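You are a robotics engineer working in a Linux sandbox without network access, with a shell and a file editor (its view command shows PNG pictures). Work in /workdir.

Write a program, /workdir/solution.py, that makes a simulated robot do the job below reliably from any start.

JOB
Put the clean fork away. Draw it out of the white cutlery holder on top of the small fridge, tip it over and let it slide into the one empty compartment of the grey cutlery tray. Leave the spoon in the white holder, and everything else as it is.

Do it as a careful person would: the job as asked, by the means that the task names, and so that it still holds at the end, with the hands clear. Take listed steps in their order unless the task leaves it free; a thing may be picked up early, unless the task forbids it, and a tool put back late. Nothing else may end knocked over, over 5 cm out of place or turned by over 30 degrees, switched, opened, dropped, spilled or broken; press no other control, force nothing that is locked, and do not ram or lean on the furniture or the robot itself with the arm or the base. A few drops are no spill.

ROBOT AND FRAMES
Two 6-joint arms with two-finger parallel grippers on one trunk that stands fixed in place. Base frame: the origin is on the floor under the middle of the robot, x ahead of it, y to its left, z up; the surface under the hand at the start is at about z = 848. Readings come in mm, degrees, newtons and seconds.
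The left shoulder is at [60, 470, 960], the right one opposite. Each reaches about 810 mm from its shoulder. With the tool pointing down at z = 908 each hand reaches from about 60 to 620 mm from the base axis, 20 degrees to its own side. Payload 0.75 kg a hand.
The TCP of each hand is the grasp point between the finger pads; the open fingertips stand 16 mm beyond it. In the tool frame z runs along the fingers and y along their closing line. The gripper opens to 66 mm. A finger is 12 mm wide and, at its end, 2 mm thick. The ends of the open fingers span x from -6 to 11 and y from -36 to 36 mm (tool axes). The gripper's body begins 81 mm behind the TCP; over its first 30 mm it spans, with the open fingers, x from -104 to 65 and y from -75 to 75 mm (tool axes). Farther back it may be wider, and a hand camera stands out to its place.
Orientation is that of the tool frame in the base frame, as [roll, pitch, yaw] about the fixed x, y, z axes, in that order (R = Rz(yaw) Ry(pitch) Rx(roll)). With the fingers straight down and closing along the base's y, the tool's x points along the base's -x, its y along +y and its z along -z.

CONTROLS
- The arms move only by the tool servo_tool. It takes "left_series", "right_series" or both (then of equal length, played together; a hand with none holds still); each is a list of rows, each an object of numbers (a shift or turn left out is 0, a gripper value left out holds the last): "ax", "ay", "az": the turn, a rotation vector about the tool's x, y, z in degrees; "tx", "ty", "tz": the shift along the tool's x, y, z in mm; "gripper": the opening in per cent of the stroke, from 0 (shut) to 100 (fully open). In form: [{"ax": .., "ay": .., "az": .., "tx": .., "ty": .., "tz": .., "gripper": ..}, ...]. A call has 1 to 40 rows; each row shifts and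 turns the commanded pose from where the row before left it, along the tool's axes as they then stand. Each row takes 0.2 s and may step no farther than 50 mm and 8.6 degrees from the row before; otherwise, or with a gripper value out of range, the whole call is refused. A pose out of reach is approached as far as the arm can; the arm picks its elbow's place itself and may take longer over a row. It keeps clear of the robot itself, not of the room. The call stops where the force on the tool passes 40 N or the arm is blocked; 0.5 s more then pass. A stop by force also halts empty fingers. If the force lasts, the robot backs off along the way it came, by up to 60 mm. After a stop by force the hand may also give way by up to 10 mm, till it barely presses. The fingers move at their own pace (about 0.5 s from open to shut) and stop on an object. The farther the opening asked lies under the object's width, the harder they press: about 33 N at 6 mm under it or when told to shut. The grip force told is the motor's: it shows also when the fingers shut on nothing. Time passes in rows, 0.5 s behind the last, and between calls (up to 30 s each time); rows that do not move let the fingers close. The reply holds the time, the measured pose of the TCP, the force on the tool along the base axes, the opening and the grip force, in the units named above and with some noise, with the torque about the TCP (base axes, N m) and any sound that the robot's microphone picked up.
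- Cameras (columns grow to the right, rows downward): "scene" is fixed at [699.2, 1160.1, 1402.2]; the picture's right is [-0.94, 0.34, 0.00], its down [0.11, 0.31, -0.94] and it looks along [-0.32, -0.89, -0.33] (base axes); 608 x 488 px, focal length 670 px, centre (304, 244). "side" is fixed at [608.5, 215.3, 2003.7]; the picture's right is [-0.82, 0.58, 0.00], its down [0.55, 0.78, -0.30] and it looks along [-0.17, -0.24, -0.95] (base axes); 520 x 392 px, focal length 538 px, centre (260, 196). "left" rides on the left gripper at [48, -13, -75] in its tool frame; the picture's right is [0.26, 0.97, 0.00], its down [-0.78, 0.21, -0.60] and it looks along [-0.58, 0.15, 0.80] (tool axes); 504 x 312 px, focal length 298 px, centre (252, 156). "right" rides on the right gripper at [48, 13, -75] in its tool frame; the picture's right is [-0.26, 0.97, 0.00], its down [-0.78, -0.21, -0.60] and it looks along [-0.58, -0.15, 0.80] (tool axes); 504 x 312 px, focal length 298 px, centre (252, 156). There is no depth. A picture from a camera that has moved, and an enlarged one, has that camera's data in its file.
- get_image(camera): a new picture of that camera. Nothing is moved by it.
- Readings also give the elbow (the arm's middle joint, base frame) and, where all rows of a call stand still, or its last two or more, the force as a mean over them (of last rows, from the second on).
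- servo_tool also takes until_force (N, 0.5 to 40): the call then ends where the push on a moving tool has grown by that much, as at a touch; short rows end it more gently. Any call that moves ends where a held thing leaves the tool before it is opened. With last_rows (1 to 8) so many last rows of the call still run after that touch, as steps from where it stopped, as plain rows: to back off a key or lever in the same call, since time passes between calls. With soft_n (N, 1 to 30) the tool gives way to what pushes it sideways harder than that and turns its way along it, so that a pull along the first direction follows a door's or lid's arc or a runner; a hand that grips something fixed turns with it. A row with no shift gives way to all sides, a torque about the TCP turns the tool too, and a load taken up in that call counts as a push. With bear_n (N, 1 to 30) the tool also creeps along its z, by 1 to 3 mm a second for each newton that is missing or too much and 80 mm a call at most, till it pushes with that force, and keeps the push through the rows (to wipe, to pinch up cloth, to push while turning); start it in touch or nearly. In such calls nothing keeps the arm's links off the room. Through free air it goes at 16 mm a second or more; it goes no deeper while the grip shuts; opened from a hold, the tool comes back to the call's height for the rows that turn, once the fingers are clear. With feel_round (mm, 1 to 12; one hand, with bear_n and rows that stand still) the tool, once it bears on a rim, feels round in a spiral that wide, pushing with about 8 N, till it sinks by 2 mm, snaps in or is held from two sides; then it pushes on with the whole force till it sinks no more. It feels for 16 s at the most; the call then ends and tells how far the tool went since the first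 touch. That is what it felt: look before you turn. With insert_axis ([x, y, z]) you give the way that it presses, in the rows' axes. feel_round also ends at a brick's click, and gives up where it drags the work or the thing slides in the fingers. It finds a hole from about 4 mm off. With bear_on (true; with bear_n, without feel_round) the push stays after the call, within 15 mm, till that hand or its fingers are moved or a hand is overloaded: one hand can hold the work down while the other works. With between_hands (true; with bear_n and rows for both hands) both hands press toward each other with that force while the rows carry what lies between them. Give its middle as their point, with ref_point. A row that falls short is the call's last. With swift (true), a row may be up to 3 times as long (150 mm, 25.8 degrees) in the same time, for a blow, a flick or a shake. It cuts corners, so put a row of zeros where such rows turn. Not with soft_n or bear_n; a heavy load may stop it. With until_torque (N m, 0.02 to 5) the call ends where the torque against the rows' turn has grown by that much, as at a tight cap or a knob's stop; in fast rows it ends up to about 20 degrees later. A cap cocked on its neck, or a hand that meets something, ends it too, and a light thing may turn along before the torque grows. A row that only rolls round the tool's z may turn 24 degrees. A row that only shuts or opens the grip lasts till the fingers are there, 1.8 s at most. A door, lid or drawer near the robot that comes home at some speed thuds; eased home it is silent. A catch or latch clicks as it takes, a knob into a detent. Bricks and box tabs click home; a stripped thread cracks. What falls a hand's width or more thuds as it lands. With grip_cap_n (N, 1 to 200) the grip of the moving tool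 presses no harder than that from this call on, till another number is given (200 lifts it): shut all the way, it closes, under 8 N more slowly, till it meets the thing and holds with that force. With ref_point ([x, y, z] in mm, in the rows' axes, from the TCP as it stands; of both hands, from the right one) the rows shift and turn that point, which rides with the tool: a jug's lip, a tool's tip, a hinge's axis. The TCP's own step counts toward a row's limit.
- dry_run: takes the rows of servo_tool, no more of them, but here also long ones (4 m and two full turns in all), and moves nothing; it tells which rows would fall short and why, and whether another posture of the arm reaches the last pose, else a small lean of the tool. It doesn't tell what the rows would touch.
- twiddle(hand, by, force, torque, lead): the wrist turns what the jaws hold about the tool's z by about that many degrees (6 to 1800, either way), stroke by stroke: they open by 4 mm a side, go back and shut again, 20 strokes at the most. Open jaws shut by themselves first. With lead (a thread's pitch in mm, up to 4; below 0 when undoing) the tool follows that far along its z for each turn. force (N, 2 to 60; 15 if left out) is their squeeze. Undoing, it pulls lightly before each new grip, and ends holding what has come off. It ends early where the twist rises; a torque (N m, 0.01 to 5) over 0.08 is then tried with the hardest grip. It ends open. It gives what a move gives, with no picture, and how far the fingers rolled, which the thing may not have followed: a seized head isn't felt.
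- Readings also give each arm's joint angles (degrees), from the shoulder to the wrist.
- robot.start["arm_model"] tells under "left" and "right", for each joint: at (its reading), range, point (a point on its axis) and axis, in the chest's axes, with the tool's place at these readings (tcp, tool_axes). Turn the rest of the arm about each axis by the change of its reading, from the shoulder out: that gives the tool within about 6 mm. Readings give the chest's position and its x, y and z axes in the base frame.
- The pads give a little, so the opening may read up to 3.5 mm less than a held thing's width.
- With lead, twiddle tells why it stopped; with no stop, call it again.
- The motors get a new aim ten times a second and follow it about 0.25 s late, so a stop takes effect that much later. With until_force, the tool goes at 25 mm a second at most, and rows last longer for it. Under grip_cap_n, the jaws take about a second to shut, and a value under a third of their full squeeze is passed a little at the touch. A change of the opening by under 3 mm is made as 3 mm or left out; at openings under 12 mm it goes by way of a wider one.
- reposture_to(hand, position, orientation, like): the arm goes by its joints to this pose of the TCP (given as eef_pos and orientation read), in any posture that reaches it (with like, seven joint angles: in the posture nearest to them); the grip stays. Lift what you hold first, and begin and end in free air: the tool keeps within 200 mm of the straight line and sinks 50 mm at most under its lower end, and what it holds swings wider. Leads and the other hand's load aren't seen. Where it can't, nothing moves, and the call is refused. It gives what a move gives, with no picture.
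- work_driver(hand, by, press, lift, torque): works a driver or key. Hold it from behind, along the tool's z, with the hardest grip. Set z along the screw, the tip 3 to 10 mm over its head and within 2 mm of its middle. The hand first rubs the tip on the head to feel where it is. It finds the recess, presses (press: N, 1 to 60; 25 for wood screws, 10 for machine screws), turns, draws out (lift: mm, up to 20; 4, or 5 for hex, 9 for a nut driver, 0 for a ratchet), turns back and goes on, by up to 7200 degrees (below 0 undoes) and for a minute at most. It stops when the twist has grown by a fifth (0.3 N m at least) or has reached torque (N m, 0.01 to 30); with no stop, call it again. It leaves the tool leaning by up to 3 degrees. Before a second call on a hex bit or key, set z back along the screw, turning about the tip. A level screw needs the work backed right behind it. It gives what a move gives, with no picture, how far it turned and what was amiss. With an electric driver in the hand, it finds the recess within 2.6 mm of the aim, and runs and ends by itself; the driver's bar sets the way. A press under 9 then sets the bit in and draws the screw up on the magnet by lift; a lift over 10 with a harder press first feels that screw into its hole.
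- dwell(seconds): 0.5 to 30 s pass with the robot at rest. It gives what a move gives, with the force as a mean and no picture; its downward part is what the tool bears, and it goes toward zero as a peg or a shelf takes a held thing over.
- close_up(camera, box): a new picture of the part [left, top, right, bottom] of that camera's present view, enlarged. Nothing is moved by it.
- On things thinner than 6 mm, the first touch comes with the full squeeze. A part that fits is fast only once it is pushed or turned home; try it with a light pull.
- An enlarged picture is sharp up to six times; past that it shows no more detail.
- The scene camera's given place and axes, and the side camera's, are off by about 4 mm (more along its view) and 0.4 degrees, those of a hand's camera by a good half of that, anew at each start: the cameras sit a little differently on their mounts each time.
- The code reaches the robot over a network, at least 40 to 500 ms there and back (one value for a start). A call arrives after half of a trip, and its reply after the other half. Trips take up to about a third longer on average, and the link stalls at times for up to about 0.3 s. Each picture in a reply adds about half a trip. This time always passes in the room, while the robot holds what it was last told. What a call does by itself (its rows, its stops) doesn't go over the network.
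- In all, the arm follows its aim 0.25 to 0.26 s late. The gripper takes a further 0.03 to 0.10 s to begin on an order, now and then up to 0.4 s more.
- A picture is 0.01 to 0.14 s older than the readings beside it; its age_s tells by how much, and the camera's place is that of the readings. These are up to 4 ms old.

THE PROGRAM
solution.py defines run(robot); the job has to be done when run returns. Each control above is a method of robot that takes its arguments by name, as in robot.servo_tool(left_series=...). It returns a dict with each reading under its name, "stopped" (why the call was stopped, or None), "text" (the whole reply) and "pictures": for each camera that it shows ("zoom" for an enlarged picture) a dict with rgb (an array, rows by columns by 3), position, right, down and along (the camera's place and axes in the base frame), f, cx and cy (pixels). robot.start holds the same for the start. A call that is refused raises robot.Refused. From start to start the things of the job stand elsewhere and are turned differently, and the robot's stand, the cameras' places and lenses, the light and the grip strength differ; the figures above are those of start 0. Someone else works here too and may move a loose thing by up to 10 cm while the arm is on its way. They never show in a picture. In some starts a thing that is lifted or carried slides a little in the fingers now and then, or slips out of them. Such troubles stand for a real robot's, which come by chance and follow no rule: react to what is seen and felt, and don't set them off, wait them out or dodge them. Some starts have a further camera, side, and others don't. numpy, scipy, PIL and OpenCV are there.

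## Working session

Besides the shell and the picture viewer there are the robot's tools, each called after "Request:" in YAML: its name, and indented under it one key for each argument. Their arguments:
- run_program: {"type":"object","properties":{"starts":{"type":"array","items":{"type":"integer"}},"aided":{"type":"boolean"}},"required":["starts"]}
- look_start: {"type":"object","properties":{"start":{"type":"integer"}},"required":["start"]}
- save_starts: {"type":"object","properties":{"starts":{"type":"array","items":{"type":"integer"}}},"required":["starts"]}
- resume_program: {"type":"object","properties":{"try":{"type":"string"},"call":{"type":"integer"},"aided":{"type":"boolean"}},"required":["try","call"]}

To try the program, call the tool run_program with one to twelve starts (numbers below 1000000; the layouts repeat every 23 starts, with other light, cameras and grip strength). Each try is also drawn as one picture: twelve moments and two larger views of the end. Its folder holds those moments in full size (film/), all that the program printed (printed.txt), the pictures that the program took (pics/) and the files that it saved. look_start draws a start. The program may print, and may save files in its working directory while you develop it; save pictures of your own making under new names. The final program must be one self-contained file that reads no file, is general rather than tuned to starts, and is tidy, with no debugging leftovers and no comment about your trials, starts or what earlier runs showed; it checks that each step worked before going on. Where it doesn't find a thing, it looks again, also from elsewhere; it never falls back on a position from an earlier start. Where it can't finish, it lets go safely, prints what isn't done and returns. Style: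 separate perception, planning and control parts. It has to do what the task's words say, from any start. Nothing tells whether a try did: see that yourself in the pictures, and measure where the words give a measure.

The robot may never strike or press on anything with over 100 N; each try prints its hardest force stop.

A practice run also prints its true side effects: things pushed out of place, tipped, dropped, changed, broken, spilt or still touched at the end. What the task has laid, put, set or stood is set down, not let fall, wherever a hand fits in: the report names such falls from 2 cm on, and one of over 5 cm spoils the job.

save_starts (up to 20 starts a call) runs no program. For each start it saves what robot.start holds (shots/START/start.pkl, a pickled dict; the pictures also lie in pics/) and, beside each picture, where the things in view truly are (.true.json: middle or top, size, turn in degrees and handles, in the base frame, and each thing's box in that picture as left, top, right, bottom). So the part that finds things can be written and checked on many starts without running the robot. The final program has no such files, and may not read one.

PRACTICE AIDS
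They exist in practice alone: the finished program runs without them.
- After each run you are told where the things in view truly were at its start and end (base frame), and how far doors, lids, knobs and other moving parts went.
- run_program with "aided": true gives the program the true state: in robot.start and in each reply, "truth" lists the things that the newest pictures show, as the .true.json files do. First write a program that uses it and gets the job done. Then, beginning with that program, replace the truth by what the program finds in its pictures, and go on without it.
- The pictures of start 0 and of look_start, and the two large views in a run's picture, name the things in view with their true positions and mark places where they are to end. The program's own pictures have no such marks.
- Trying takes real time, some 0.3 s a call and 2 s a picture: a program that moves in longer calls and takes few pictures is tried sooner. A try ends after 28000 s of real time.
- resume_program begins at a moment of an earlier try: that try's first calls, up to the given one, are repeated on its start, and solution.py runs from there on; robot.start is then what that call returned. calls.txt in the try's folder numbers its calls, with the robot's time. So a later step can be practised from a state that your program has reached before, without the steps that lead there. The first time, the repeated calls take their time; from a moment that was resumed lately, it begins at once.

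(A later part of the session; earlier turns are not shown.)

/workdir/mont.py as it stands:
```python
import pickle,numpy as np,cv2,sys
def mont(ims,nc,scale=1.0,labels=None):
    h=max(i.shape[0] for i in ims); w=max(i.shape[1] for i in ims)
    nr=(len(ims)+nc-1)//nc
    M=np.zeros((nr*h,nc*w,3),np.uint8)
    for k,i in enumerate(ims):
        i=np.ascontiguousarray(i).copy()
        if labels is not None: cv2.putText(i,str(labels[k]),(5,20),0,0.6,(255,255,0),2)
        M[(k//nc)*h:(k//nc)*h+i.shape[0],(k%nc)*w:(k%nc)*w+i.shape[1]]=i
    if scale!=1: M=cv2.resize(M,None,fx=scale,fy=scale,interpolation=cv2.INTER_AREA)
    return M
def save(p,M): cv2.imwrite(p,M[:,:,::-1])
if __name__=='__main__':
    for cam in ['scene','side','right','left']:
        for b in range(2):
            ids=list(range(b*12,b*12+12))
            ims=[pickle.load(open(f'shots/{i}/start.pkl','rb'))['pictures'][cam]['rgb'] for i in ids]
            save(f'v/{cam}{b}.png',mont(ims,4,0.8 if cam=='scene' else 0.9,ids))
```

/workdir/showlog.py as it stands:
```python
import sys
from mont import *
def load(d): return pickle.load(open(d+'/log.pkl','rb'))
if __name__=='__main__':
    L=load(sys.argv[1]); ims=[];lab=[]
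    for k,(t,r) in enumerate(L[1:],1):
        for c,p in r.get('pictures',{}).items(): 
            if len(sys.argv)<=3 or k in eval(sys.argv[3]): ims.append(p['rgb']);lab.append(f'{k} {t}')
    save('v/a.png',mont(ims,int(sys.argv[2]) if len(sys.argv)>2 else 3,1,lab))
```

```bash
cd /workdir; python3 - <<'E'
import pickle,numpy as np
from showlog import load
L=load('runs/007_start19')
t,r=L[1]; print({k:v for k,v in r.items() if k not in('pictures','truth','text')}); print(r['text'])
print(L[0][1].keys()); print(L[0][1]['arm_model']['left'])
print({k:v for k,v in L[3][1]['pictures']['left'].items() if k!='rgb'})
for i in range(40):
    s=pickle.load(open(f'shots/{i}/start.pkl','rb'))
    print(i,s['left_eef_pos'],s['right_eef_pos'],[(c,p['rgb'].shape[:2],round(p['f'])) for c,p in s['pictures'].items()],np.round(s['pictures']['scene']['position']))
E
```

```text
{'stopped': None, 'time': 1.4, 'left_eef_pos': [354.1, 298.8, 1142.2], 'left_orientation': [179.2, -1.5, 180.0], 'left_wrist_force': [-0.2, 0.3, -8.0], 'left_torque': [-0.14, -0.36, 0.03], 'left_opening': 66.0, 'left_grip_force': 0.1, 'left_joint angles': [30.1, -0.4, 0.0, 74.6, 0.1, 107.5, 30.1], 'left_elbow': [109.9, 441.0, 1260.0], 'right_eef_pos': [269.5, -107.3, 1076.1], 'right_orientation': [-179.5, -0.3, -179.8], 'right_wrist_force': [-3.8, -7.9, -5.2], 'right_torque': [0.23, -0.08, 0.0], 'right_opening': 66.0, 'right_grip_force': 0.0, 'right_joint angles': [59.9, 12.5, 0.0, 70.7, 0.1, 97.5, 59.7], 'right_elbow': [122.2, -363.9, 1239.9], "left joints allow a turn about the tool's z of": [200.0, -140.0], 'chest position': [-0.1, -0.0, 960.3], 'chest axes': [[1.0, 0.0, 0.0], [0.0, 1.0, 0.0], [0.0, 0.0, 1.0]]}
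time: 1.4
left_eef_pos: [354.1, 298.8, 1142.2]
left_orientation: [179.2, -1.5, 180.0]
left_wrist_force: [-0.2, 0.3, -8.0]
left_torque: [-0.14, -0.36, 0.03]
left_opening: 66.0
left_grip_force: 0.1
left_joint angles: [30.1, -0.4, 0.0, 74.6, 0.1, 107.5, 30.1]
left_elbow: [109.9, 441.0, 1260.0]
right_eef_pos: [269.5, -107.3, 1076.1]
right_orientation: [-179.5, -0.3, -179.8]
right_wrist_force: [-3.8, -7.9, -5.2]
right_torque: [0.23, -0.08, 0.0]
right_opening: 66.0
right_grip_force: 0.0
right_joint angles: [59.9, 12.5, 0.0, 70.7, 0.1, 97.5, 59.7]
right_elbow: [122.2, -363.9, 1239.9]
left joints allow a turn about the tool's z of: [200.0, -140.0]
chest position: [-0.1, -0.0, 960.3]
chest axes: [[1.0, 0.0, 0.0], [0.0, 1.0, 0.0], [0.0, 0.0, 1.0]]
dict_keys(['stopped', 'text', 'time', 'left_eef_pos', 'left_orientation', 'left_wrist_force', 'left_torque', 'left_opening', 'left_grip_force', 'left_joint angles', 'left_elbow', 'right_eef_pos', 'right_orientation', 'right_wrist_force', 'right_torque', 'right_opening', 'right_grip_force', 'right_joint angles', 'right_elbow', 'chest position', 'chest axes', 'truth', 'pictures', 'arm_model'])
{'at': [50.06, 6.77, 0.0, 78.43, 0.05, 95.49, 50.01], 'range': [[-175.0, 175.0], [-104.0, 70.0], [0.0, 0.0], [2.0, 178.0], [-175.0, 175.0], [-105.0, 126.0], [-175.0, 175.0]], 'point': [[60.0, 470.0, -48.0], [60.0, 470.0, 0.0], [60.0, 470.0, 0.0], [120.7, 397.5, 290.9], [248.6, 244.7, 307.6], [312.6, 168.3, 316.0], [311.7, 169.2, 211.2]], 'axis': [[0.0, 0.0, -1.0], [0.7667, 0.642, 0.0], [0.0, 0.0, 0.0], [0.7667, 0.642, 0.0], [-0.6398, 0.764, -0.0836], [0.7667, 0.642, -0.0009], [0.0085, -0.0086, 0.9999]], 'slides': [False, False, False, False, False, False, False], 'tcp': [311.0, 170.1, 116.2], 'tool_axes': [[-1.0, 0.0001, 0.0077], [0.0001, 1.0, 0.0086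], [-0.0077, 0.0086, -0.9999]]}
{'position': array([ 498.1,  297. , 1138.7]), 'right': array([-0.9963, -0.0842,  0.0191]), 'down': array([-0.0791,  0.802 , -0.5922]), 'along': array([ 0.0345, -0.5915, -0.8056]), 'f': 297.7, 'cx': 252.0, 'cy': 156.0, 'age_s': 0.121}
0 [324.5, 722.2, 1085.2] [316.2, -159.4, 1076.7] [('scene', (488, 608), 670), ('right', (312, 504), 298), ('left', (312, 504), 298), ('side', (392, 520), 538)] [ 699. 1160. 1402.]
1 [324.2, 722.3, 1101.5] [264.3, -118.9, 1076.8] [('scene', (488, 608), 670), ('right', (312, 504), 298), ('left', (312, 504), 298), ('side', (392, 520), 413)] [   7. 1095. 1297.]
2 [346.4, 695.8, 1064.1] [353.8, -223.4, 1076.1] [('scene', (488, 608), 670), ('right', (312, 504), 298), ('left', (312, 504), 298), ('side', (392, 520), 538)] [ -22. 1011. 1376.]
3 [311.6, 735.3, 1104.4] [268.3, -110.5, 1076.3] [('scene', (488, 608), 670), ('right', (312, 504), 298), ('left', (312, 504), 298), ('side', (392, 520), 419)] [ 571. -980. 1409.]
4 [345.1, 697.2, 1062.4] [265.1, -117.2, 1076.4] [('scene', (488, 608), 670), ('right', (312, 504), 298), ('left', (312, 504), 298), ('side', (392, 520), 538)] [ 493. 1476. 1560.]
5 [269.0, 108.6, 1101.8] [264.0, -120.1, 1075.9] [('scene', (488, 608), 670), ('right', (312, 504), 298), ('left', (312, 504), 298), ('side', (392, 520), 538)] [ 528.  713. 1317.]
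6 [346.2, 696.0, 1060.7] [269.0, -108.5, 1076.6] [('scene', (488, 608), 670), ('right', (312, 504), 298), ('left', (312, 504), 298), ('side', (392, 520), 538)] [-296. 1258. 1444.]
7 [303.0, 183.6, 1076.4] [270.0, -105.9, 1076.2] [('scene', (488, 608), 670), ('right', (312, 504), 298), ('left', (312, 504), 298), ('side', (392, 520), 538)] [ 818.  756. 1241.]
8 [323.8, 721.3, 1062.6] [273.3, -96.7, 1076.6] [('scene', (488, 608), 670), ('right', (312, 504), 298), ('left', (312, 504), 298), ('side', (392, 520), 538)] [-327. 1213. 1463.]
9 [344.5, 698.3, 1064.2] [269.2, -107.0, 1076.1] [('scene', (488, 608), 670), ('right', (312, 504), 298), ('left', (312, 504), 298), ('side', (392, 520), 412)] [-374. 1193. 1402.]
10 [275.9, 88.0, 1075.6] [302.0, -185.8, 1105.6] [('scene', (488, 608), 670), ('right', (312, 504), 298), ('left', (312, 504), 298), ('side', (392, 520), 429)] [ 725.  669. 1213.]
11 [278.9, 80.7, 1075.7] [305.9, -177.9, 1076.8] [('scene', (488, 608), 670), ('right', (312, 504), 298), ('left', (312, 504), 298), ('side', (392, 520), 538)] [ 684.  688. 1164.]
12 [344.7, 697.8, 1065.1] [306.1, -178.9, 1128.7] [('scene', (488, 608), 670), ('right', (312, 504), 298), ('left', (312, 504), 298), ('side', (392, 520), 410)] [ 722. 1165. 1313.]
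13 [343.7, 700.1, 1060.7] [316.5, -159.5, 1076.8] [('scene', (488, 608), 670), ('right', (312, 504), 298), ('left', (312, 504), 298), ('side', (392, 520), 538)] [  34. 1068. 1224.]
14 [325.0, 721.6, 1099.9] [261.4, -125.5, 1076.9] [('scene', (488, 608), 670), ('right', (312, 504), 298), ('left', (312, 504), 298), ('side', (392, 520), 350)] [ 542. 1234. 1342.]
15 [324.1, 722.0, 1063.5] [268.3, -108.9, 1111.5] [('scene', (488, 608), 670), ('right', (312, 504), 298), ('left', (312, 504), 298), ('side', (392, 520), 538)] [ 630. 1188. 1373.]
16 [272.7, 97.8, 1119.0] [308.5, -174.1, 1103.9] [('scene', (488, 608), 644), ('right', (312, 504), 298), ('left', (312, 504), 298), ('side', (392, 520), 412)] [ -37. -648. 1152.]
17 [323.8, 721.4, 1066.5] [314.3, -161.7, 1076.7] [('scene', (488, 608), 670), ('right', (312, 504), 298), ('left', (312, 504), 298), ('side', (392, 520), 415)] [  78. 1112. 1294.]
18 [314.6, 163.4, 1124.4] [316.9, -157.5, 1076.2] [('scene', (488, 608), 670), ('right', (312, 504), 298), ('left', (312, 504), 298), ('side', (392, 520), 538)] [ 664.  692. 1351.]
19 [311.0, 170.2, 1076.1] [269.5, -107.2, 1076.0] [('scene', (488, 608), 670), ('right', (312, 504), 298), ('left', (312, 504), 298), ('side', (392, 520), 523)] [ 125.  657. 1261.]
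20 [277.0, 87.7, 1076.3] [300.9, -188.2, 1139.1] [('scene', (488, 608), 670), ('right', (312, 504), 298), ('left', (312, 504), 298), ('side', (392, 520), 538)] [ 749.  658. 1240.]
21 [309.9, 171.6, 1076.8] [277.3, -84.6, 1075.9] [('scene', (488, 608), 670), ('right', (312, 504), 298), ('left', (312, 504), 298), ('side', (392, 520), 439)] [ 532.  769. 1198.]
22 [323.8, 721.7, 1064.1] [271.0, -101.9, 1104.4] [('scene', (488, 608), 535), ('right', (312, 504), 298), ('left', (312, 504), 298), ('side', (392, 520), 438)] [-147. -438. 1207.]
23 [324.9, 722.2, 1091.9] [317.2, -156.8, 1076.3] [('scene', (488, 608), 670), ('right', (312, 504), 298), ('left', (312, 504), 298), ('side', (392, 520), 416)] [ 487. 1502. 1551.]
24 [323.5, 722.0, 1063.2] [267.4, -112.1, 1076.6] [('scene', (488, 608), 530), ('right', (312, 504), 298), ('left', (312, 504), 298), ('side', (392, 520), 538)] [ 710. -593. 1406.]
25 [346.7, 695.9, 1065.0] [264.8, -117.8, 1076.2] [('scene', (488, 608), 670), ('right', (312, 504), 298), ('left', (312, 504), 298), ('side', (392, 520), 407)] [ 115. -590. 1432.]
26 [310.5, 734.2, 1064.2] [276.7, -85.9, 1075.8] [('scene', (488, 608), 649), ('right', (312, 504), 298), ('left', (312, 504), 298), ('side', (392, 520), 435)] [ 752. 1192. 1375.]
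27 [345.5, 696.8, 1062.8] [263.8, -119.9, 1076.3] [('scene', (488, 608), 670), ('right', (312, 504), 298), ('left', (312, 504), 298), ('side', (392, 520), 538)] [ 730. 1132. 1396.]
28 [342.4, 701.1, 1081.5] [266.7, -112.9, 1075.8] [('scene', (488, 608), 670), ('right', (312, 504), 298), ('left', (312, 504), 298), ('side', (392, 520), 460)] [ 700. 1194. 1362.]
29 [346.1, 696.0, 1060.5] [311.0, -169.7, 1115.9] [('scene', (488, 608), 670), ('right', (312, 504), 298), ('left', (312, 504), 298), ('side', (392, 520), 538)] [ 758. 1131. 1349.]
30 [310.6, 734.8, 1063.7] [277.8, -83.0, 1075.6] [('scene', (488, 608), 670), ('right', (312, 504), 298), ('left', (312, 504), 298), ('side', (392, 520), 421)] [-107.  992. 1345.]
31 [324.0, 721.1, 1062.1] [271.6, -101.8, 1117.0] [('scene', (488, 608), 670), ('right', (312, 504), 298), ('left', (312, 504), 298), ('side', (392, 520), 538)] [-101. 1015. 1224.]
32 [344.1, 698.0, 1064.0] [268.8, -107.8, 1076.2] [('scene', (488, 608), 670), ('right', (312, 504), 298), ('left', (312, 504), 298), ('side', (392, 520), 417)] [ 194. -620. 1426.]
33 [359.5, 680.0, 1098.4] [308.9, -173.9, 1076.4] [('scene', (488, 608), 670), ('right', (312, 504), 298), ('left', (312, 504), 298), ('side', (392, 520), 538)] [  20. -624. 1226.]
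34 [278.9, 81.2, 1075.6] [259.8, -128.9, 1097.8] [('scene', (488, 608), 670), ('right', (312, 504), 298), ('left', (312, 504), 298), ('side', (392, 520), 538)] [ 496.  681. 1287.]
35 [344.6, 697.8, 1065.1] [263.7, -121.0, 1076.3] [('scene', (488, 608), 583), ('right', (312, 504), 298), ('left', (312, 504), 298), ('side', (392, 520), 538)] [ 579. -684. 1393.]
36 [344.6, 700.6, 1101.7] [264.5, -119.0, 1076.5] [('scene', (488, 608), 670), ('right', (312, 504), 298), ('left', (312, 504), 298), ('side', (392, 520), 538)] [-354. -750. 1330.]
37 [316.5, 159.2, 1075.5] [314.7, -163.0, 1077.2] [('scene', (488, 608), 670), ('right', (312, 504), 298), ('left', (312, 504), 298), ('side', (392, 520), 447)] [ 237.  692. 1260.]
38 [323.9, 721.8, 1063.6] [274.8, -89.9, 1075.8] [('scene', (488, 608), 670), ('right', (312, 504), 298), ('left', (312, 504), 298), ('side', (392, 520), 470)] [ -85. 1057. 1176.]
39 [361.1, 676.3, 1062.3] [302.7, -184.2, 1134.2] [('scene', (488, 608), 670), ('right', (312, 504), 298), ('left', (312, 504), 298), ('side', (392, 520), 538)] [ 502. 1456. 1545.]
```

```bash
cd /workdir; cat > src/geom.py <<'E'
import cv2
import numpy as np
from scipy.spatial.transform import Rotation

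EX, EY, UP = np.eye(3)


def unit(v):
    v = np.asarray(v, float)
    return v / np.linalg.norm(v, axis=-1, keepdims=True)


def turn(degrees):
    """Rotation matrices for rotation vectors given in degrees."""
    return Rotation.from_rotvec(np.radians(degrees)).as_matrix()


def turn_between(a, b):
    """Rotation vector (degrees, in a's own axes) that takes pose a to pose b."""
    return np.degrees(Rotation.from_matrix(a[:3, :3].T @ b[:3, :3]).as_rotvec())


def pose(rotation, position):
    rotation, position = np.asarray(rotation, float), np.asarray(position, float)
    out = np.zeros(np.broadcast_shapes(rotation.shape[:-2], position.shape[:-1]) + (4, 4))
    out[..., :3, :3], out[..., :3, 3], out[..., 3, 3] = rotation, position, 1
    return out


def axes(z, y):
    """Rotation with the given z axis and a y axis as near to the given one as it can be."""
    z = unit(z)
    y = unit(np.asarray(y, float) - z * np.dot(y, z))
    return np.column_stack([np.cross(y, z), y, z])


def place(frame, points):
    return np.asarray(points, float) @ frame[:3, :3].T + frame[:3, 3]


def shifted(frame, by):
    """The pose moved along the base axes."""
    return pose(frame[:3, :3], frame[:3, 3] + by)


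def stepped(frame, by):
    """The pose moved along its own axes."""
    return pose(frame[:3, :3], place(frame, by))


def distance(a, b):
    return np.linalg.norm(a[:3, 3] - b[:3, 3])


def angle(a, b):
    return np.linalg.norm(turn_between(a, b))


class Arm:
    """Kinematics of one arm, from the robot's own description of it."""

    def __init__(self, start, side):
        model = start["arm_model"][side]
        chest = pose(np.transpose(start["chest axes"]), start["chest position"])
        self.used = [i for i, (low, high) in enumerate(model["range"]) if high > low]
        self.rest = np.array(model["at"])[self.used]
        self.limits = np.array(model["range"])[self.used]
        self.points = place(chest, model["point"])[self.used]
        self.spins = unit(np.array(model["axis"])[self.used] @ chest[:3, :3].T)
        x, y, z = model["tool_axes"]
        self.tool = chest @ pose(axes(z, y), model["tcp"])

    def forward(self, joints):
        """Tool pose and Jacobian (turns weighted by a lever of 200 mm)."""
        frame, spins, points = np.eye(4), [], []
        for spin, point, rotation in zip(self.spins, self.points,
                                         turn(self.spins * (joints - self.rest)[:, None])):
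            spins.append(frame[:3, :3] @ spin)
            points.append(place(frame, point))
            frame = frame @ pose(rotation, point - rotation @ point)
        frame = frame @ self.tool
        return frame, np.vstack([np.cross(spins, frame[:3, 3] - points).T, 200 * np.transpose(spins)])

    def inverse(self, goal, joints):
        """Joint angles for a tool pose, next to the given ones; None where it is out of reach."""
        for _ in range(60):
            frame, jacobian = self.forward(joints)
            miss = np.r_[goal[:3, 3] - frame[:3, 3],
                         200 * frame[:3, :3] @ np.radians(turn_between(frame, goal))]
            if np.linalg.norm(miss) < 0.1:
                return joints
            step = np.degrees(jacobian.T @ np.linalg.solve(jacobian @ jacobian.T + 25 * np.eye(6), miss))
            joints = np.clip(joints + step * min(1, 15 / np.abs(step).max()), *self.limits.T)
        return None

    def strain(self, goal):
        """0 for an easy pose; grows towards a stretched elbow, a straight wrist or a joint's end."""
        joints = self.inverse(goal, self.rest)
        if joints is None:
            return np.inf
        room = np.minimum(joints - self.limits[:, 0], self.limits[:, 1] - joints).min()
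        return max(0, 52 - joints[2]) + max(0, 30 - joints[4]) + max(0, 12 - room)
E
cat > src/ctrl.py <<'E'
class Halted(Exception):
    """A move did not run to its end."""


class Hand:
    """Moves one gripper and keeps track of the pose last commanded to it."""

    def __init__(self, robot, side, readings):
        self.robot, self.side, self.readings = robot, side, readings
        self.arm = Arm(robot.start, side)
        self.aim = self.pose
        picture = robot.start["pictures"][side]
        self.camera = np.linalg.inv(self.pose) @ camera_pose(picture)

    def read(self, name):
        return self.readings[f"{self.side}_{name}"]

    @property
    def pose(self):
        return pose(Rotation.from_euler("xyz", self.read("orientation"), degrees=True).as_matrix(),
                    self.read("eef_pos"))

    @property
    def joints(self):
        return np.array(self.read("joint angles"))[self.arm.used]

    def play(self, path, opening=None, **options):
        """Send the aim through a list of poses."""
        rows = []
        for before, after in zip([self.aim] + path, path):
            values = np.r_[before[:3, :3].T @ (after[:3, 3] - before[:3, 3]), turn_between(before, after)]
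            rows.append(dict(zip(("tx", "ty", "tz", "ax", "ay", "az"), values.tolist())))
            if opening is not None:
                rows[-1]["gripper"] = 100 * opening / STROKE
        for first in range(0, len(rows), 40):
            reply = self.robot.servo_tool(**{f"{self.side}_series": rows[first:first + 40]}, **options)
            self.readings.update(reply)
            self.aim = path[min(first + 40, len(path)) - 1]
            if reply["stopped"] or any("out of reach" in key for key in reply) \
                    or distance(self.aim, self.pose) > 45 or angle(self.aim, self.pose) > 8:
                self.aim = self.pose
                raise Halted(reply["stopped"] or f"the {self.side} arm fell short")

    def glide(self, *goals, step=20, **options):
        """Straight lines through the given poses."""
        path, joints = [self.aim], self.joints
        for goal in goals:
            joints = self.arm.inverse(goal, joints)
            if joints is None:
                raise Halted(f"out of the {self.side} arm's reach")
            start = path[-1]
            count = int(max(distance(start, goal) / step, angle(start, goal) / 5)) + 1
            for share in np.arange(1, count + 1) / count:
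                path.append(pose(start[:3, :3] @ turn(share * turn_between(start, goal)),
                                 start[:3, 3] + share * (goal[:3, 3] - start[:3, 3])))
        self.play(path[1:], **options)

    def swing(self, goal, step=35, **options):
        """A long move through free air, with all joints turning evenly."""
        first, last = self.arm.inverse(self.aim, self.joints), self.arm.inverse(goal, self.arm.rest)
        if first is None or last is None:
            raise Halted(f"out of the {self.side} arm's reach")
        for count in range(1, 200):
            path = [self.arm.forward(joints)[0] for joints in np.linspace(first, last, count + 1)]
            if all(distance(a, b) < step and angle(a, b) < step / 5 for a, b in zip(path, path[1:])):
                break
        self.play(path[1:], **options)

    def nudge(self, goal, **options):
        """Go to a pose, keeping the lead that the aim has over the soft arm."""
        here = self.pose
        self.glide(pose(goal[:3, :3] @ here[:3, :3].T @ self.aim[:3, :3],
                        goal[:3, 3] + self.aim[:3, 3] - here[:3, 3]), **options)

    def settle(self, goal, tolerance=1.5, tries=4):
        """Work off what friction and sag leave between the tool and its goal."""
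        for _ in range(tries):
            if distance(self.pose, goal) < tolerance:
                break
            self.nudge(goal)

    def grip(self, opening):
        self.play([self.aim] * 2, opening)
E
cat > src/dev.py <<'E'
import pickle, time
class Logged:
    """Development wrapper: records all replies."""
    def __init__(s,robot):
        s.r=robot; s.start=robot.start; s.Refused=robot.Refused; s.log=[('start',robot.start)]; s.tag=''; s.truth=robot.start.get('truth'); s.last=robot.start
    def __getattr__(s,name):
        def f(**k):
            r=getattr(s.r,name)(**k)
            if 'left_eef_pos' in r:
                s.last=r
                if r.get('stopped'): print('  STOP',s.tag,r['text'].replace('\n',' | ')[:900])
                elif 'sound' in r['text'] or 'heard' in r['text']: print('  SOUND',s.tag,[l for l in r['text'].split('\n') if 'sound' in l or 'heard' in l])
            else: r['readings']={k:v for k,v in s.last.items() if k not in('pictures','truth','text','arm_model')}
            s.log.append((s.tag,r)); s.truth=r.get('truth')
            return r
        return f
    def save(s): pickle.dump(s.log,open('log.pkl','wb'))
def true_thing(robot,name,key='centre'):
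    for tag,r in robot.log[::-1]:
        for t in r.get('truth') or []:
            if t['name']==name and key in t: return t
def true_axis(t):
    a,e=np.radians([t['yaw'],min(t['tilt'],180-t['tilt'])]); return np.array([np.cos(a)*np.cos(e),np.sin(a)*np.cos(e),np.sin(e)])
def report(robot,tag=''):
    L=robot.last
    print(f"T{L['time']:.0f} {tag or robot.tag}:",[(t['name'][-6:],[int(v) for v in t['centre']],int(t['yaw']),t['tilt']) for t in (robot.truth or []) if t['name'] in('fork','cutlery holder','tablespoon','cutlery tray') and 'centre' in t],'L',L['left_opening'],L['left_grip_force'],'R',L['right_opening'],L['right_grip_force'])
E
cat > src/a1.py <<'E'
STROKE=66
def camera_pose(p): return pose(axes(p['along'],p['down']),p['position'])
def tool_turn(pitch,yaw): return turn([0,0,yaw])@turn([0,-pitch,0])@axes(-UP,EY)
def view_pose(hand,target,rotation,dist):
    ray=place(hand.camera,unit([0,-.19,1])*dist)
    return pose(rotation,np.array(target)-rotation@ray)
def run(robot):
    robot=Logged(robot); rd=dict(robot.start); L,R=Hand(robot,'left',rd),Hand(robot,'right',rd)
    def pic(tag,*cams):
        robot.tag=tag
        for c in cams: robot.get_image(camera=c)
        report(robot)
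    try:
        report(robot,'start')
        L.swing(view_pose(L,(580,80,940),tool_turn(25,-35),400)); R.swing(view_pose(R,(580,-200,870),tool_turn(15,15),480))
        pic('survey','left','right','scene')
        g=np.array(true_thing(robot,'cutlery tray','top')['top'])
        tines=lambda:(lambda t:np.array(t['centre'])+true_axis(t)*62)(true_thing(robot,'fork'))
        for it in range(3):
            f=tines()
            G=min((axes((zx,-.95,-.30),(-1,0,-.22)) for zx in(.08,.16,.24,.32)),key=lambda G:L.arm.strain(pose(G,f)))
            T=pose(G,f-G[:,2]*110+[0,0,25])
            if it==0: L.swing(shifted(T,[0,0,30]))
            L.glide(T); pic('L110','left')
            if np.linalg.norm(tines()-f)>10: continue
            T=pose(G,f-G[:,2]*45); L.nudge(T); L.settle(T,3); pic('L45','left')
            if np.linalg.norm(tines()-f)>10: L.glide(pose(G,f-G[:,2]*130+[0,0,25])); continue
            T=pose(G,f+[1,0,0]); L.nudge(T,step=10); L.settle(T,2); pic('L0','left')
            break
        robot.tag='shut'; L.grip(0); report(robot)
        robot.tag='lift'; L.glide(pose(G,f+[-12,4,70]),step=12); pic('lift1','left')
        G2=axes((G[0,2]+.15,-.93,-.18),(-1,0,-.2))
        L.glide(pose(G2,f+[-25,6,205]),step=15); report(robot,'lift2')
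        robot.tag='carry'; T=pose(axes((0,-1,-.05),(-1,0,0)),(480,0,1195)); L.glide(T); L.settle(T,5,2); pic('carry','left')
        robot.tag='Rswing'
        t=true_thing(robot,'fork'); c=np.array(t['centre']); a=unit(L.pose[:3,3]-c); Q=axes((0,1,0),(-1,0,0)); P=c-a*40
        R.swing(pose(Q,P+[-25,-130,0]))
        for tag,d in(('Ra',(-35,-75,-25)),('Rb',(30,-75,-25)),('Rpre',(0,-35,0))):
            T=pose(Q,P+d); R.nudge(T); R.settle(T,4,2); pic(tag,'right')
        t=true_thing(robot,'fork'); c=np.array(t['centre']); a=unit(L.pose[:3,3]-c); P=c-a*40
        T=pose(Q,P); R.nudge(T,step=10); R.settle(T,2); pic('Rin','right','side')
        robot.tag='Rshut'; R.grip(0); pic('Rshut','right')
        if R.read('opening')<.2: print('MISSED'); return
        robot.tag='Lopen'; L.grip(45); L.nudge(stepped(L.pose,[0,0,-70])); pic('Lback','left','right')
        L.glide(shifted(L.aim,[-60,150,20]))
        g=np.array(true_thing(robot,'cutlery tray','top')['top'])
        Q=min((turn([roll,0,0])@tool_turn(26,0) for roll in(0,6,12,18,24)),key=lambda Q:R.arm.strain(pose(Q,g+[-50,0,20])))
        robot.tag='over'; R.swing(pose(Q,g+[-210,-20,220]),step=25); pic('high','right')
        g=np.array(true_thing(robot,'cutlery tray','top')['top'])
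        T=pose(Q,g+[-130,0,130]); R.glide(T); pic('mid','right')
        T=pose(Q,g+[-50,0,80]); R.nudge(T); R.settle(T,2); pic('low','right')
        T=pose(Q,g+[-50,0,24]); R.nudge(T,step=8); R.settle(T,2); pic('down','right','scene')
        robot.tag='open'; R.grip(28); report(robot)
        R.glide(pose(Q,g+[-70,0,130])); R.glide(view_pose(R,g,tool_turn(10,10),300),opening=66); pic('end','right')
    except Halted as e:
        print('HALTED',e); report(robot)
        robot.dwell(seconds=1.5)
        pic('halt','scene','side','left','right')
    finally: robot.save()
E
cat src/geom.py src/ctrl.py src/dev.py src/a1.py > solution.py
cat > fake.py <<'E'
# kinematic stand-in for dry-testing motion code
import pickle,json,glob,sys,numpy as np,importlib.util
from scipy.spatial.transform import Rotation
class Fake:
    class Refused(Exception): pass
    def __init__(s,i,S):
        s.S=S; s.start=pickle.load(open(f'shots/{i}/start.pkl','rb')); s.truth=[t for f in glob.glob(f'shots/{i}/pics/*.true.json') for t in json.load(open(f))['things']]
        s.start['truth']=s.truth; s.rd={k:v for k,v in s.start.items() if k not in('pictures',)}; s.H={h:S.Hand(s,h,s.rd) for h in('left','right')}; s.trace=[]; s.held=None
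    def servo_tool(s,**k):
        S=s.S
        for h,H in s.H.items():
            rows=k.get(h+'_series')
            if not rows: continue
            assert len(rows)<=40
            T=H.aim;q=H.joints; qs=[];zs=[]
            for r in rows:
                t=[r['tx'],r['ty'],r['tz']];a=[r['ax'],r['ay'],r['az']]; assert np.linalg.norm(t)<50 and np.linalg.norm(a)<8.6
                T=T@S.pose(S.turn(a),t); q2=H.arm.inverse(T,q); assert q2 is not None,(h,T,q); qs.append(np.r_[q2,np.abs(q2-q).max()]); q=q2; zs.append(T[2,3])
                if 'gripper' in r: s.rd[h+'_opening']=max(2,r['gripper']*.66); s.held=h if r['gripper']==0 and s.held is None else s.held
            H.aim=T; s.rd[h+'_eef_pos']=T[:3,3].tolist(); s.rd[h+'_orientation']=Rotation.from_matrix(T[:3,:3]).as_euler('xyz',degrees=True).tolist(); s.rd[h+'_joint angles']=np.insert(q,2,0).tolist()
            qs=np.array(qs); s.rd['time']+=.2*len(rows)+.5
            if s.held==h=='left' and s.rd['left_opening']<5:
                for t in s.truth:
                    if t['name']=='fork': t['centre']=S.place(T,[-55,0,28]).tolist()
            print('   ',h,len(rows),np.round(T[:3,3]),'q',np.round(q),'min elbow %.0f q5 %.0f maxstep %.0f minz %.0f'%(qs[:,2].min(),qs[:,4].min(),qs[:,6].max(),min(zs)))
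        return dict(s.rd)
    def get_image(s,camera): return {'truth':s.truth,'pictures':{}}
if __name__=='__main__':
    sp=importlib.util.spec_from_file_location('S','solution.py'); S=importlib.util.module_from_spec(sp); sp.loader.exec_module(S); S.report=lambda r,t='':print(t or r.tag); S.Logged.save=lambda s:None
    np.set_printoptions(suppress=True)
    for i in sys.argv[1:]: S.run(Fake(int(i),S))
E
python3 fake.py 14 2
```

```text
start
    left 19 [ 372.  185. 1147.] q [44. -2. 80. -4. 78.  9.] min elbow 79 q5 78 maxstep 5 minz 1101
    right 5 [ 336. -223. 1175.] q [46. -3. 73. -8. 97. 29.] min elbow 73 q5 96 maxstep 6 minz 1097
survey
    left 21 [ 603.  248. 1091.] q [ 4. 33. 62. 74. 76. 74.] min elbow 62 q5 76 maxstep 4 minz 1090
    left 2 [ 603.  248. 1061.] q [ 4. 34. 67. 75. 74. 69.] min elbow 65 q5 74 maxstep 3 minz 1061
L110
    left 4 [ 613.  187. 1017.] q [10. 40. 64. 77. 67. 67.] min elbow 64 q5 67 maxstep 2 minz 1017
L45
    left 5 [ 621.  145. 1004.] q [15. 45. 58. 77. 64. 69.] min elbow 58 q5 64 maxstep 1 minz 1004
L0
    left 2 [ 621.  145. 1004.] q [15. 45. 58. 77. 64. 69.] min elbow 58 q5 64 maxstep 0 minz 1004
shut
    left 6 [ 608.  149. 1074.] q [14. 39. 56. 73. 66. 78.] min elbow 56 q5 64 maxstep 2 minz 1015
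lift1
    left 10 [ 595.  151. 1209.] q [16. 29. 52. 72. 59. 93.] min elbow 52 q5 59 maxstep 2 minz 1087
lift2
    left 10 [ 480.    0. 1195.] q [33. 30. 58. 85. 57. 95.] min elbow 53 q5 57 maxstep 2 minz 1195
carry
    right 24 [ 455. -172. 1102.] q [  14.   15.  100.   96.   77. -117.] min elbow 74 q5 77 maxstep 6 minz 1094
    right 4 [ 445. -117. 1077.] q [  22.   19.  101.  101.   71. -121.] min elbow 101 q5 71 maxstep 2 minz 1077
Ra
    right 4 [ 510. -117. 1077.] q [  19.   29.   83.   97.   73. -114.] min elbow 83 q5 72 maxstep 5 minz 1077
Rb
    right 3 [ 480.  -77. 1102.] q [  25.   25.   85.   99.   67. -112.] min elbow 84 q5 67 maxstep 2 minz 1085
Rpre
    right 4 [ 480.  -42. 1102.] q [  29.   28.   80.  100.   63. -111.] min elbow 80 q5 63 maxstep 1 minz 1102
Rin
    right 2 [ 480.  -42. 1102.] q [  29.   28.   80.  100.   63. -111.] min elbow 80 q5 63 maxstep 0 minz 1102
Rshut
    left 2 [ 480.    0. 1195.] q [33. 30. 58. 85. 57. 95.] min elbow 58 q5 57 maxstep 0 minz 1195
    left 4 [ 480.   70. 1198.] q [26. 22. 70. 88. 64. 89.] min elbow 62 q5 59 maxstep 4 minz 1196
Lback
    left 9 [ 420.  220. 1218.] q [ 8.  1. 95. 88. 82. 84.] min elbow 74 q5 66 maxstep 4 minz 1201
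    right 26 [ 473. -142. 1074.] q [38. 11. 81.  1. 54. 43.] min elbow 80 q5 54 maxstep 6 minz 1044
high
    right 7 [ 553. -122.  984.] q [34. 28. 71.  5. 46. 38.] min elbow 71 q5 46 maxstep 3 minz 984
mid
    right 5 [ 633. -122.  934.] q [30. 47. 48.  8. 51. 32.] min elbow 48 q5 46 maxstep 6 minz 934
low
    right 8 [ 633. -122.  878.] q [30. 49. 54.  9. 43. 30.] min elbow 49 q5 43 maxstep 1 minz 878
down
    right 2 [ 633. -122.  878.] q [30. 49. 54.  9. 43. 30.] min elbow 54 q5 43 maxstep 0 minz 878
open
    right 6 [ 613. -122.  984.] q [31. 41. 50.  6. 56. 34.] min elbow 50 q5 44 maxstep 3 minz 896
HALTED out of the right arm's reach
open/workdir/solution.py:138: UserWarning: Gimbal lock detected. Setting third angle to zero since it is not possible to uniquely determine all angles.
  reply = self.robot.servo_tool(**{f"{self.side}_series": rows[first:first + 40]}, **options)
Traceback (most recent call last):
  File "/workdir/solution.py", line 265, in run
    R.glide(pose(Q,g+[-70,0,130])); R.glide(view_pose(R,g,tool_turn(10,10),300),opening=66); pic('end','right')
                                    ~~~~~~~^^^^^^^^^^^^^^^^^^^^^^^^^^^^^^^^^^^^^^^^^^^^^^^^
  File "/workdir/solution.py", line 152, in glide
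    raise Halted(f"out of the {self.side} arm's reach")
S.Halted: out of the right arm's reach

During handling of the above exception, another exception occurred:

Traceback (most recent call last):
  File "/workdir/fake.py", line 31, in <module>
    for i in sys.argv[1:]: S.run(Fake(int(i),S))
                           ~~~~~^^^^^^^^^^^^^^^^
  File "/workdir/solution.py", line 268, in run
    robot.dwell(seconds=1.5)
    ~~~~~~~~~~~^^^^^^^^^^^^^
  File "/workdir/solution.py", line 193, in f
    r=getattr(s.r,name)(**k)
      ~~~~~~~^^^^^^^^^^
AttributeError: 'Fake' object has no attribute 'dwell'
```

```bash
cd /workdir; sed -i 's/view_pose(R,g,tool_turn(10,10),300)/view_pose(R,g,tool_turn(20,15),320)/' src/a1.py; cat src/geom.py src/ctrl.py src/dev.py src/a1.py > solution.py; python3 fake.py 14 2 3 11 2>&1 | grep -E "HALT|Error|end|^ +right 2[0-9]"
```

```text
    right 24 [ 455. -172. 1102.] q [  14.   15.  100.   96.   77. -117.] min elbow 74 q5 77 maxstep 6 minz 1094
    right 26 [ 473. -142. 1074.] q [38. 11. 81.  1. 54. 43.] min elbow 80 q5 54 maxstep 6 minz 1044
end
    right 24 [ 455. -172. 1102.] q [  14.   15.  100.   96.   77. -117.] min elbow 74 q5 77 maxstep 6 minz 1094
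end
    right 24 [ 455. -172. 1102.] q [  14.   15.  100.   96.   77. -117.] min elbow 74 q5 77 maxstep 6 minz 1094
    right 28 [ 433. -110. 1074.] q [47. 11. 78. -9. 60. 53.] min elbow 78 q5 60 maxstep 6 minz 1035
end
    right 24 [ 455. -172. 1102.] q [  14.   15.  100.   96.   77. -117.] min elbow 74 q5 77 maxstep 6 minz 1094
end
```

Request:
run_program:
  starts: [0,1,2,3,4,5,6,7,8,9,10,11]
  aided: true

```text
start 0: the program ran to its end; ended at 44 s after 39 calls; force stops 0; side effects: cutlery holder tipped; cutlery holder was pushed out of place; table spoon was pushed out of place; table fork is still touched; cutlery holder was dropped, not set down; cutlery holder was to be left alone; picture: runs/009_start0/film.png
truly, at the start (base frame, mm): fork middle [530.0, 136.0, 947.0], turned 160.0 degrees; cutlery tray top [569.0, -122.0, 854.0], turned 90.0 degrees; tablespoon middle [528.0, 95.0, 951.0], turned -175.0 degrees; bottle opener middle [394.0, -250.0, 866.0], turned 94.0 degrees; spoon middle [556.0, -197.0, 863.0], turned 179.0 degrees; cutlery tray middle [536.0, -170.0, 870.0], turned 90.0 degrees; teaspoon middle [510.0, -1.0, 861.0], turned 180.0 degrees; spoon middle [586.0, -240.0, 863.0], turned -179.0 degrees; spoon middle [570.0, -278.0, 885.0], turned 89.0 degrees; teaspoon middle [626.0, -52.0, 861.0], turned -180.0 degrees; teaspoon middle [628.0, -22.0, 861.0], turned -180.0 degrees; cutlery holder middle [536.0, 110.0, 917.0], turned 90.0 degrees
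truly, at the end (base frame, mm): fork middle [482.0, -15.0, 1136.0], turned 133.0 degrees; cutlery tray top [569.0, -122.0, 854.0], turned 90.0 degrees; tablespoon middle [397.0, 57.0, 900.0], turned 126.0 degrees; cutlery holder middle [491.0, -17.0, 924.0], turned 90.0 degrees; teaspoon middle [510.0, -1.0, 861.0], turned 180.0 degrees; teaspoon middle [628.0, -22.0, 861.0], turned -180.0 degrees; teaspoon middle [626.0, -52.0, 861.0], turned -180.0 degrees; cutlery tray middle [536.0, -170.0, 870.0], turned 90.0 degrees; spoon middle [556.0, -197.0, 863.0], turned 179.0 degrees; spoon middle [570.0, -278.0, 885.0], turned 89.0 degrees; spoon middle [586.0, -240.0, 863.0], turned -179.0 degrees; bottle opener middle [394.0, -250.0, 866.0], turned 94.0 degrees
1], -175, 64), ('y tray', [536, -170, 870], 90, 0), ('holder', [536, 110, 917], 90, 0)] L 66.0 0.0 R 66.0 0.0
T6 survey: [('fork', [530, 136, 947], 160, 66), ('espoon', [528, 95, 951], -175, 64), ('holder', [536, 110, 917], 90, 0), ('y tray', [536, -170, 870], 90, 0)] L 66.0 0.1 R 66.0 0.0
T12 L110: [('fork', [530, 136, 947], 160, 66), ('espoon', [528, 95, 951], -175, 64), ('holder', [536, 110, 917], 90, 0), ('y tray', [536, -170, 870], 90, 0)] L 66.0 0.0 R 66.0 0.0
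T14 L45: [('fork', [530, 136, 947], 160, 66), ('espoon', [528, 95, 951], -175, 64), ('holder', [536, 110, 917], 90, 0), ('y tray', [536, -170, 870], 90, 0)] L 66.0 0.2 R 66.0 0.1
T17 L0: [('fork', [530, 136, 947], 160, 66), ('espoon', [528, 95, 951], -175, 64), ('holder', [536, 110, 917], 90, 0), ('y tray', [536, -170, 870], 90, 0)] L 66.0 0.0 R 66.0 0.1
T18 shut: [('fork', [527, 136, 947], 163, 61), ('espoon', [524, 95, 952], -172, 61), ('holder', [533, 112, 919], 92, 3), ('y tray', [536, -170, 870], 90, 0)] L 2.2 32.9 R 66.0 0.1
T20 lift1: [('fork', [511, 145, 982], 167, 67), ('espoon', [510, 104, 985], -166, 67), ('holder', [515, 121, 952], 93, 4), ('y tray', [536, -170, 870], 90, 0)] L 2.2 33.0 R 66.0 0.1
T23 lift2: [('fork', [509, 141, 1120], 164, 67), ('espoon', [515, 100, 1127], -171, 66), ('holder', [518, 115, 1092], 103, 6), ('y tray', [536, -170, 870], 90, 0)] L 2.2 33.5 R 66.0 0.1
T26 carry: [('fork', [487, -24, 1133], 120, 79), ('espoon', [487, -60, 1148], 134, 77), ('holder', [486, -57, 1111], 95, 21), ('y tray', [536, -170, 870], 90, 0)] L 2.2 32.7 R 66.0 0.1
T34 Ra: [('fork', [487, -15, 1135], 134, 78), ('espoon', [457, -28, 1100], 145, 138), ('holder', [484, -31, 1075], 57, 27), ('y tray', [536, -170, 870], 90, 0)] L 0.0 32.8 R 66.0 0.0
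  SOUND Ra ['heard: thud']
T37 Rb: [('fork', [486, -13, 1136], 139, 79), ('espoon', [398, 58, 900], 127, 39), ('holder', [491, -17, 924], 90, 73), ('y tray', [536, -170, 870], 90, 0)] L 0.0 33.4 R 66.0 0.0
T39 Rpre: [('fork', [486, -13, 1136], 139, 78), ('espoon', [397, 57, 900], 126, 39), ('holder', [491, -17, 924], 90, 73), ('y tray', [536, -170, 870], 90, 0)] L 0.0 32.6 R 66.0 0.2
T43 Rin: [('fork', [486, -14, 1136], 139, 78), ('espoon', [397, 57, 900], 126, 39), ('holder', [491, -17, 924], 90, 73), ('y tray', [536, -170, 870], 90, 0)] L 0.0 32.7 R 66.0 0.0
T44 Rshut: [('fork', [482, -15, 1136], 133, 81), ('espoon', [397, 57, 900], 126, 39), ('holder', [491, -17, 924], 90, 73), ('y tray', [536, -170, 870], 90, 0)] L 0.0 32.7 R 0.0 26.8
MISSED

start 1: the program ran to its end; ended at 54 s after 39 calls; force stops 0; side effects: table fork is still touched; picture: runs/009_start1/film.png
truly, at the start (base frame, mm): fork middle [522.0, 136.0, 947.0], turned 160.0 degrees; cutlery tray top [561.0, -122.0, 854.0], turned 90.0 degrees; tablespoon middle [520.0, 95.0, 951.0], turned -175.0 degrees; bottle opener middle [386.0, -250.0, 866.0], turned 94.0 degrees; teaspoon middle [502.0, -1.0, 861.0], turned 180.0 degrees; spoon middle [548.0, -197.0, 863.0], turned 179.0 degrees; cutlery tray middle [528.0, -170.0, 870.0], turned 90.0 degrees; spoon middle [578.0, -240.0, 863.0], turned -179.0 degrees; spoon middle [562.0, -278.0, 885.0], turned 89.0 degrees; cutlery holder middle [528.0, 110.0, 917.0], turned 90.0 degrees; teaspoon middle [618.0, -52.0, 861.0], turned -180.0 degrees; teaspoon middle [620.0, -22.0, 861.0], turned -180.0 degrees
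truly, at the end (base frame, mm): fork middle [479.0, -31.0, 1127.0], turned 105.0 degrees; cutlery tray top [561.0, -122.0, 854.0], turned 90.0 degrees; tablespoon middle [511.0, 96.0, 951.0], turned -174.0 degrees; teaspoon middle [502.0, -1.0, 861.0], turned 180.0 degrees; cutlery holder middle [519.0, 112.0, 917.0], turned 91.0 degrees; teaspoon middle [618.0, -52.0, 861.0], turned -180.0 degrees; teaspoon middle [620.0, -22.0, 861.0], turned -180.0 degrees; cutlery tray middle [528.0, -170.0, 870.0], turned 90.0 degrees; spoon middle [548.0, -197.0, 863.0], turned 179.0 degrees; spoon middle [562.0, -278.0, 885.0], turned 89.0 degrees; spoon middle [578.0, -240.0, 863.0], turned -179.0 degrees; bottle opener middle [386.0, -250.0, 866.0], turned 94.0 degrees
947], 160, 66), ('espoon', [520, 95, 951], -175, 64), ('y tray', [528, -170, 870], 90, 0), ('holder', [528, 110, 917], 90, 0)] L 66.1 0.1 R 66.1 0.1
T6 survey: [('fork', [522, 136, 947], 160, 66), ('espoon', [520, 95, 951], -175, 64), ('holder', [528, 110, 917], 90, 0), ('y tray', [528, -170, 870], 90, 0)] L 66.1 0.1 R 66.1 0.1
T14 L110: [('fork', [522, 136, 947], 160, 66), ('espoon', [520, 95, 951], -175, 64), ('holder', [528, 110, 917], 90, 0), ('y tray', [528, -170, 870], 90, 0)] L 66.1 0.0 R 66.1 0.0
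T20 L45: [('fork', [522, 136, 947], 160, 66), ('espoon', [520, 95, 951], -175, 64), ('holder', [528, 110, 917], 90, 0), ('y tray', [528, -170, 870], 90, 0)] L 66.1 0.0 R 66.1 0.1
T23 L0: [('fork', [522, 136, 947], 160, 66), ('espoon', [520, 95, 951], -175, 64), ('holder', [528, 110, 917], 90, 0), ('y tray', [528, -170, 870], 90, 0)] L 66.1 0.2 R 66.1 0.0
T25 shut: [('fork', [516, 134, 947], 159, 66), ('espoon', [513, 94, 951], -173, 64), ('holder', [521, 111, 917], 92, 0), ('y tray', [528, -170, 870], 90, 0)] L 0.2 29.1 R 66.1 0.1
T27 lift1: [('fork', [503, 143, 981], 155, 70), ('espoon', [511, 96, 951], -174, 64), ('holder', [519, 112, 917], 91, 0), ('y tray', [528, -170, 870], 90, 0)] L 0.5 29.5 R 66.1 0.0
T31 lift2: [('fork', [499, 136, 1119], 155, 68), ('espoon', [511, 96, 951], -174, 64), ('holder', [519, 112, 917], 91, 0), ('y tray', [528, -170, 870], 90, 0)] L 0.4 29.0 R 66.1 0.2
T34 carry: [('fork', [483, -31, 1127], 113, 80), ('espoon', [511, 96, 951], -174, 64), ('holder', [519, 112, 917], 91, 0), ('y tray', [528, -170, 870], 90, 0)] L 0.4 28.5 R 66.1 0.0
T42 Ra: [('fork', [484, -31, 1128], 113, 80), ('espoon', [511, 96, 951], -174, 64), ('y tray', [528, -170, 870], 90, 0), ('holder', [519, 112, 917], 91, 0)] L 0.4 29.0 R 66.1 0.0
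T45 Rb: [('fork', [484, -31, 1128], 113, 80), ('espoon', [511, 96, 951], -174, 64), ('y tray', [528, -170, 870], 90, 0), ('holder', [519, 112, 917], 91, 0)] L 0.4 28.7 R 66.1 0.1
T48 Rpre: [('fork', [484, -31, 1127], 113, 80), ('espoon', [511, 96, 951], -174, 64), ('y tray', [528, -170, 870], 90, 0), ('holder', [519, 112, 917], 91, 0)] L 0.4 28.9 R 66.1 0.2
T51 Rin: [('fork', [485, -31, 1127], 113, 80), ('espoon', [511, 96, 951], -174, 64), ('holder', [519, 112, 917], 91, 0), ('y tray', [528, -170, 870], 90, 0)] L 0.4 29.3 R 66.1 0.1
T54 Rshut: [('fork', [479, -31, 1127], 105, 85), ('espoon', [511, 96, 951], -174, 64), ('holder', [519, 112, 917], 91, 0), ('y tray', [528, -170, 870], 90, 0)] L 0.7 29.1 R 0.0 24.4
MISSED

start 2: the program ran to its end; ended at 68 s after 55 calls; force stops 0; side effects: none; picture: runs/009_start2/film.png
truly, at the start (base frame, mm): fork middle [509.0, 86.0, 947.0], turned 160.0 degrees; cutlery tray top [548.0, -172.0, 854.0], turned 90.0 degrees; tablespoon middle [507.0, 45.0, 951.0], turned -175.0 degrees; bottle opener middle [373.0, -300.0, 866.0], turned 94.0 degrees; spoon middle [535.0, -247.0, 863.0], turned 179.0 degrees; cutlery tray middle [515.0, -220.0, 870.0], turned 90.0 degrees; spoon middle [549.0, -328.0, 885.0], turned 89.0 degrees; spoon middle [565.0, -290.0, 863.0], turned -179.0 degrees; teaspoon middle [489.0, -51.0, 861.0], turned 180.0 degrees; teaspoon middle [605.0, -102.0, 861.0], turned -180.0 degrees; teaspoon middle [607.0, -72.0, 861.0], turned -180.0 degrees; cutlery holder middle [515.0, 60.0, 917.0], turned 90.0 degrees
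truly, at the end (base frame, mm): fork middle [534.0, -185.0, 861.0], turned 4.0 degrees; cutlery tray top [547.0, -173.0, 854.0], turned 90.0 degrees; tablespoon middle [524.0, 52.0, 951.0], turned -174.0 degrees; spoon middle [534.0, -247.0, 863.0], turned 179.0 degrees; cutlery tray middle [514.0, -220.0, 870.0], turned 90.0 degrees; bottle opener middle [373.0, -300.0, 866.0], turned 94.0 degrees; teaspoon middle [488.0, -51.0, 861.0], turned -180.0 degrees; spoon middle [565.0, -290.0, 863.0], turned -179.0 degrees; spoon middle [548.0, -328.0, 885.0], turned 89.0 degrees; teaspoon middle [604.0, -102.0, 861.0], turned -180.0 degrees; teaspoon middle [606.0, -72.0, 861.0], turned -180.0 degrees; cutlery holder middle [531.0, 66.0, 917.0], turned 94.0 degrees
ft2: [('fork', [503, 88, 1128], 161, 64), ('espoon', [524, 52, 951], -174, 64), ('holder', [531, 66, 917], 94, 0), ('y tray', [515, -220, 870], 90, 0)] L 2.8 31.5 R 66.0 0.1
T26 carry: [('fork', [498, -26, 1143], 118, 77), ('espoon', [524, 52, 951], -174, 64), ('holder', [531, 66, 917], 94, 0), ('y tray', [515, -220, 870], 90, 0)] L 2.8 32.0 R 66.0 0.1
T33 Ra: [('fork', [499, -26, 1145], 118, 77), ('espoon', [524, 52, 951], -174, 64), ('y tray', [515, -220, 870], 90, 0), ('holder', [531, 66, 917], 94, 0)] L 2.8 32.0 R 66.0 0.1
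T35 Rb: [('fork', [499, -26, 1145], 118, 77), ('espoon', [524, 52, 951], -174, 64), ('y tray', [515, -220, 870], 90, 0), ('holder', [531, 66, 917], 94, 0)] L 2.8 32.6 R 66.0 0.1
T38 Rpre: [('fork', [499, -26, 1145], 118, 77), ('espoon', [524, 52, 951], -174, 64), ('holder', [531, 66, 917], 94, 0), ('y tray', [515, -220, 870], 90, 0)] L 2.8 31.4 R 66.0 0.1
T40 Rin: [('fork', [499, -26, 1144], 118, 77), ('espoon', [524, 52, 951], -174, 64), ('holder', [531, 66, 917], 94, 0), ('y tray', [515, -220, 870], 90, 0)] L 2.8 31.2 R 66.0 0.0
T42 Rshut: [('fork', [506, -22, 1145], 120, 77), ('espoon', [524, 52, 951], -174, 64), ('holder', [531, 66, 917], 94, 0), ('y tray', [515, -220, 870], 90, 0)] L 2.8 32.2 R 1.9 32.1
T45 Lback: [('fork', [510, -25, 1145], 114, 81), ('espoon', [524, 52, 951], -174, 64), ('holder', [531, 66, 917], 94, 0), ('y tray', [515, -220, 870], 90, 0)] L 44.5 0.1 R 1.5 32.4
T55 high: [('fork', [375, -191, 1058], 9, 90), ('espoon', [524, 52, 951], -174, 64), ('y tray', [515, -220, 870], 90, 0), ('holder', [531, 66, 917], 94, 0)] L 44.5 0.1 R 1.5 32.2
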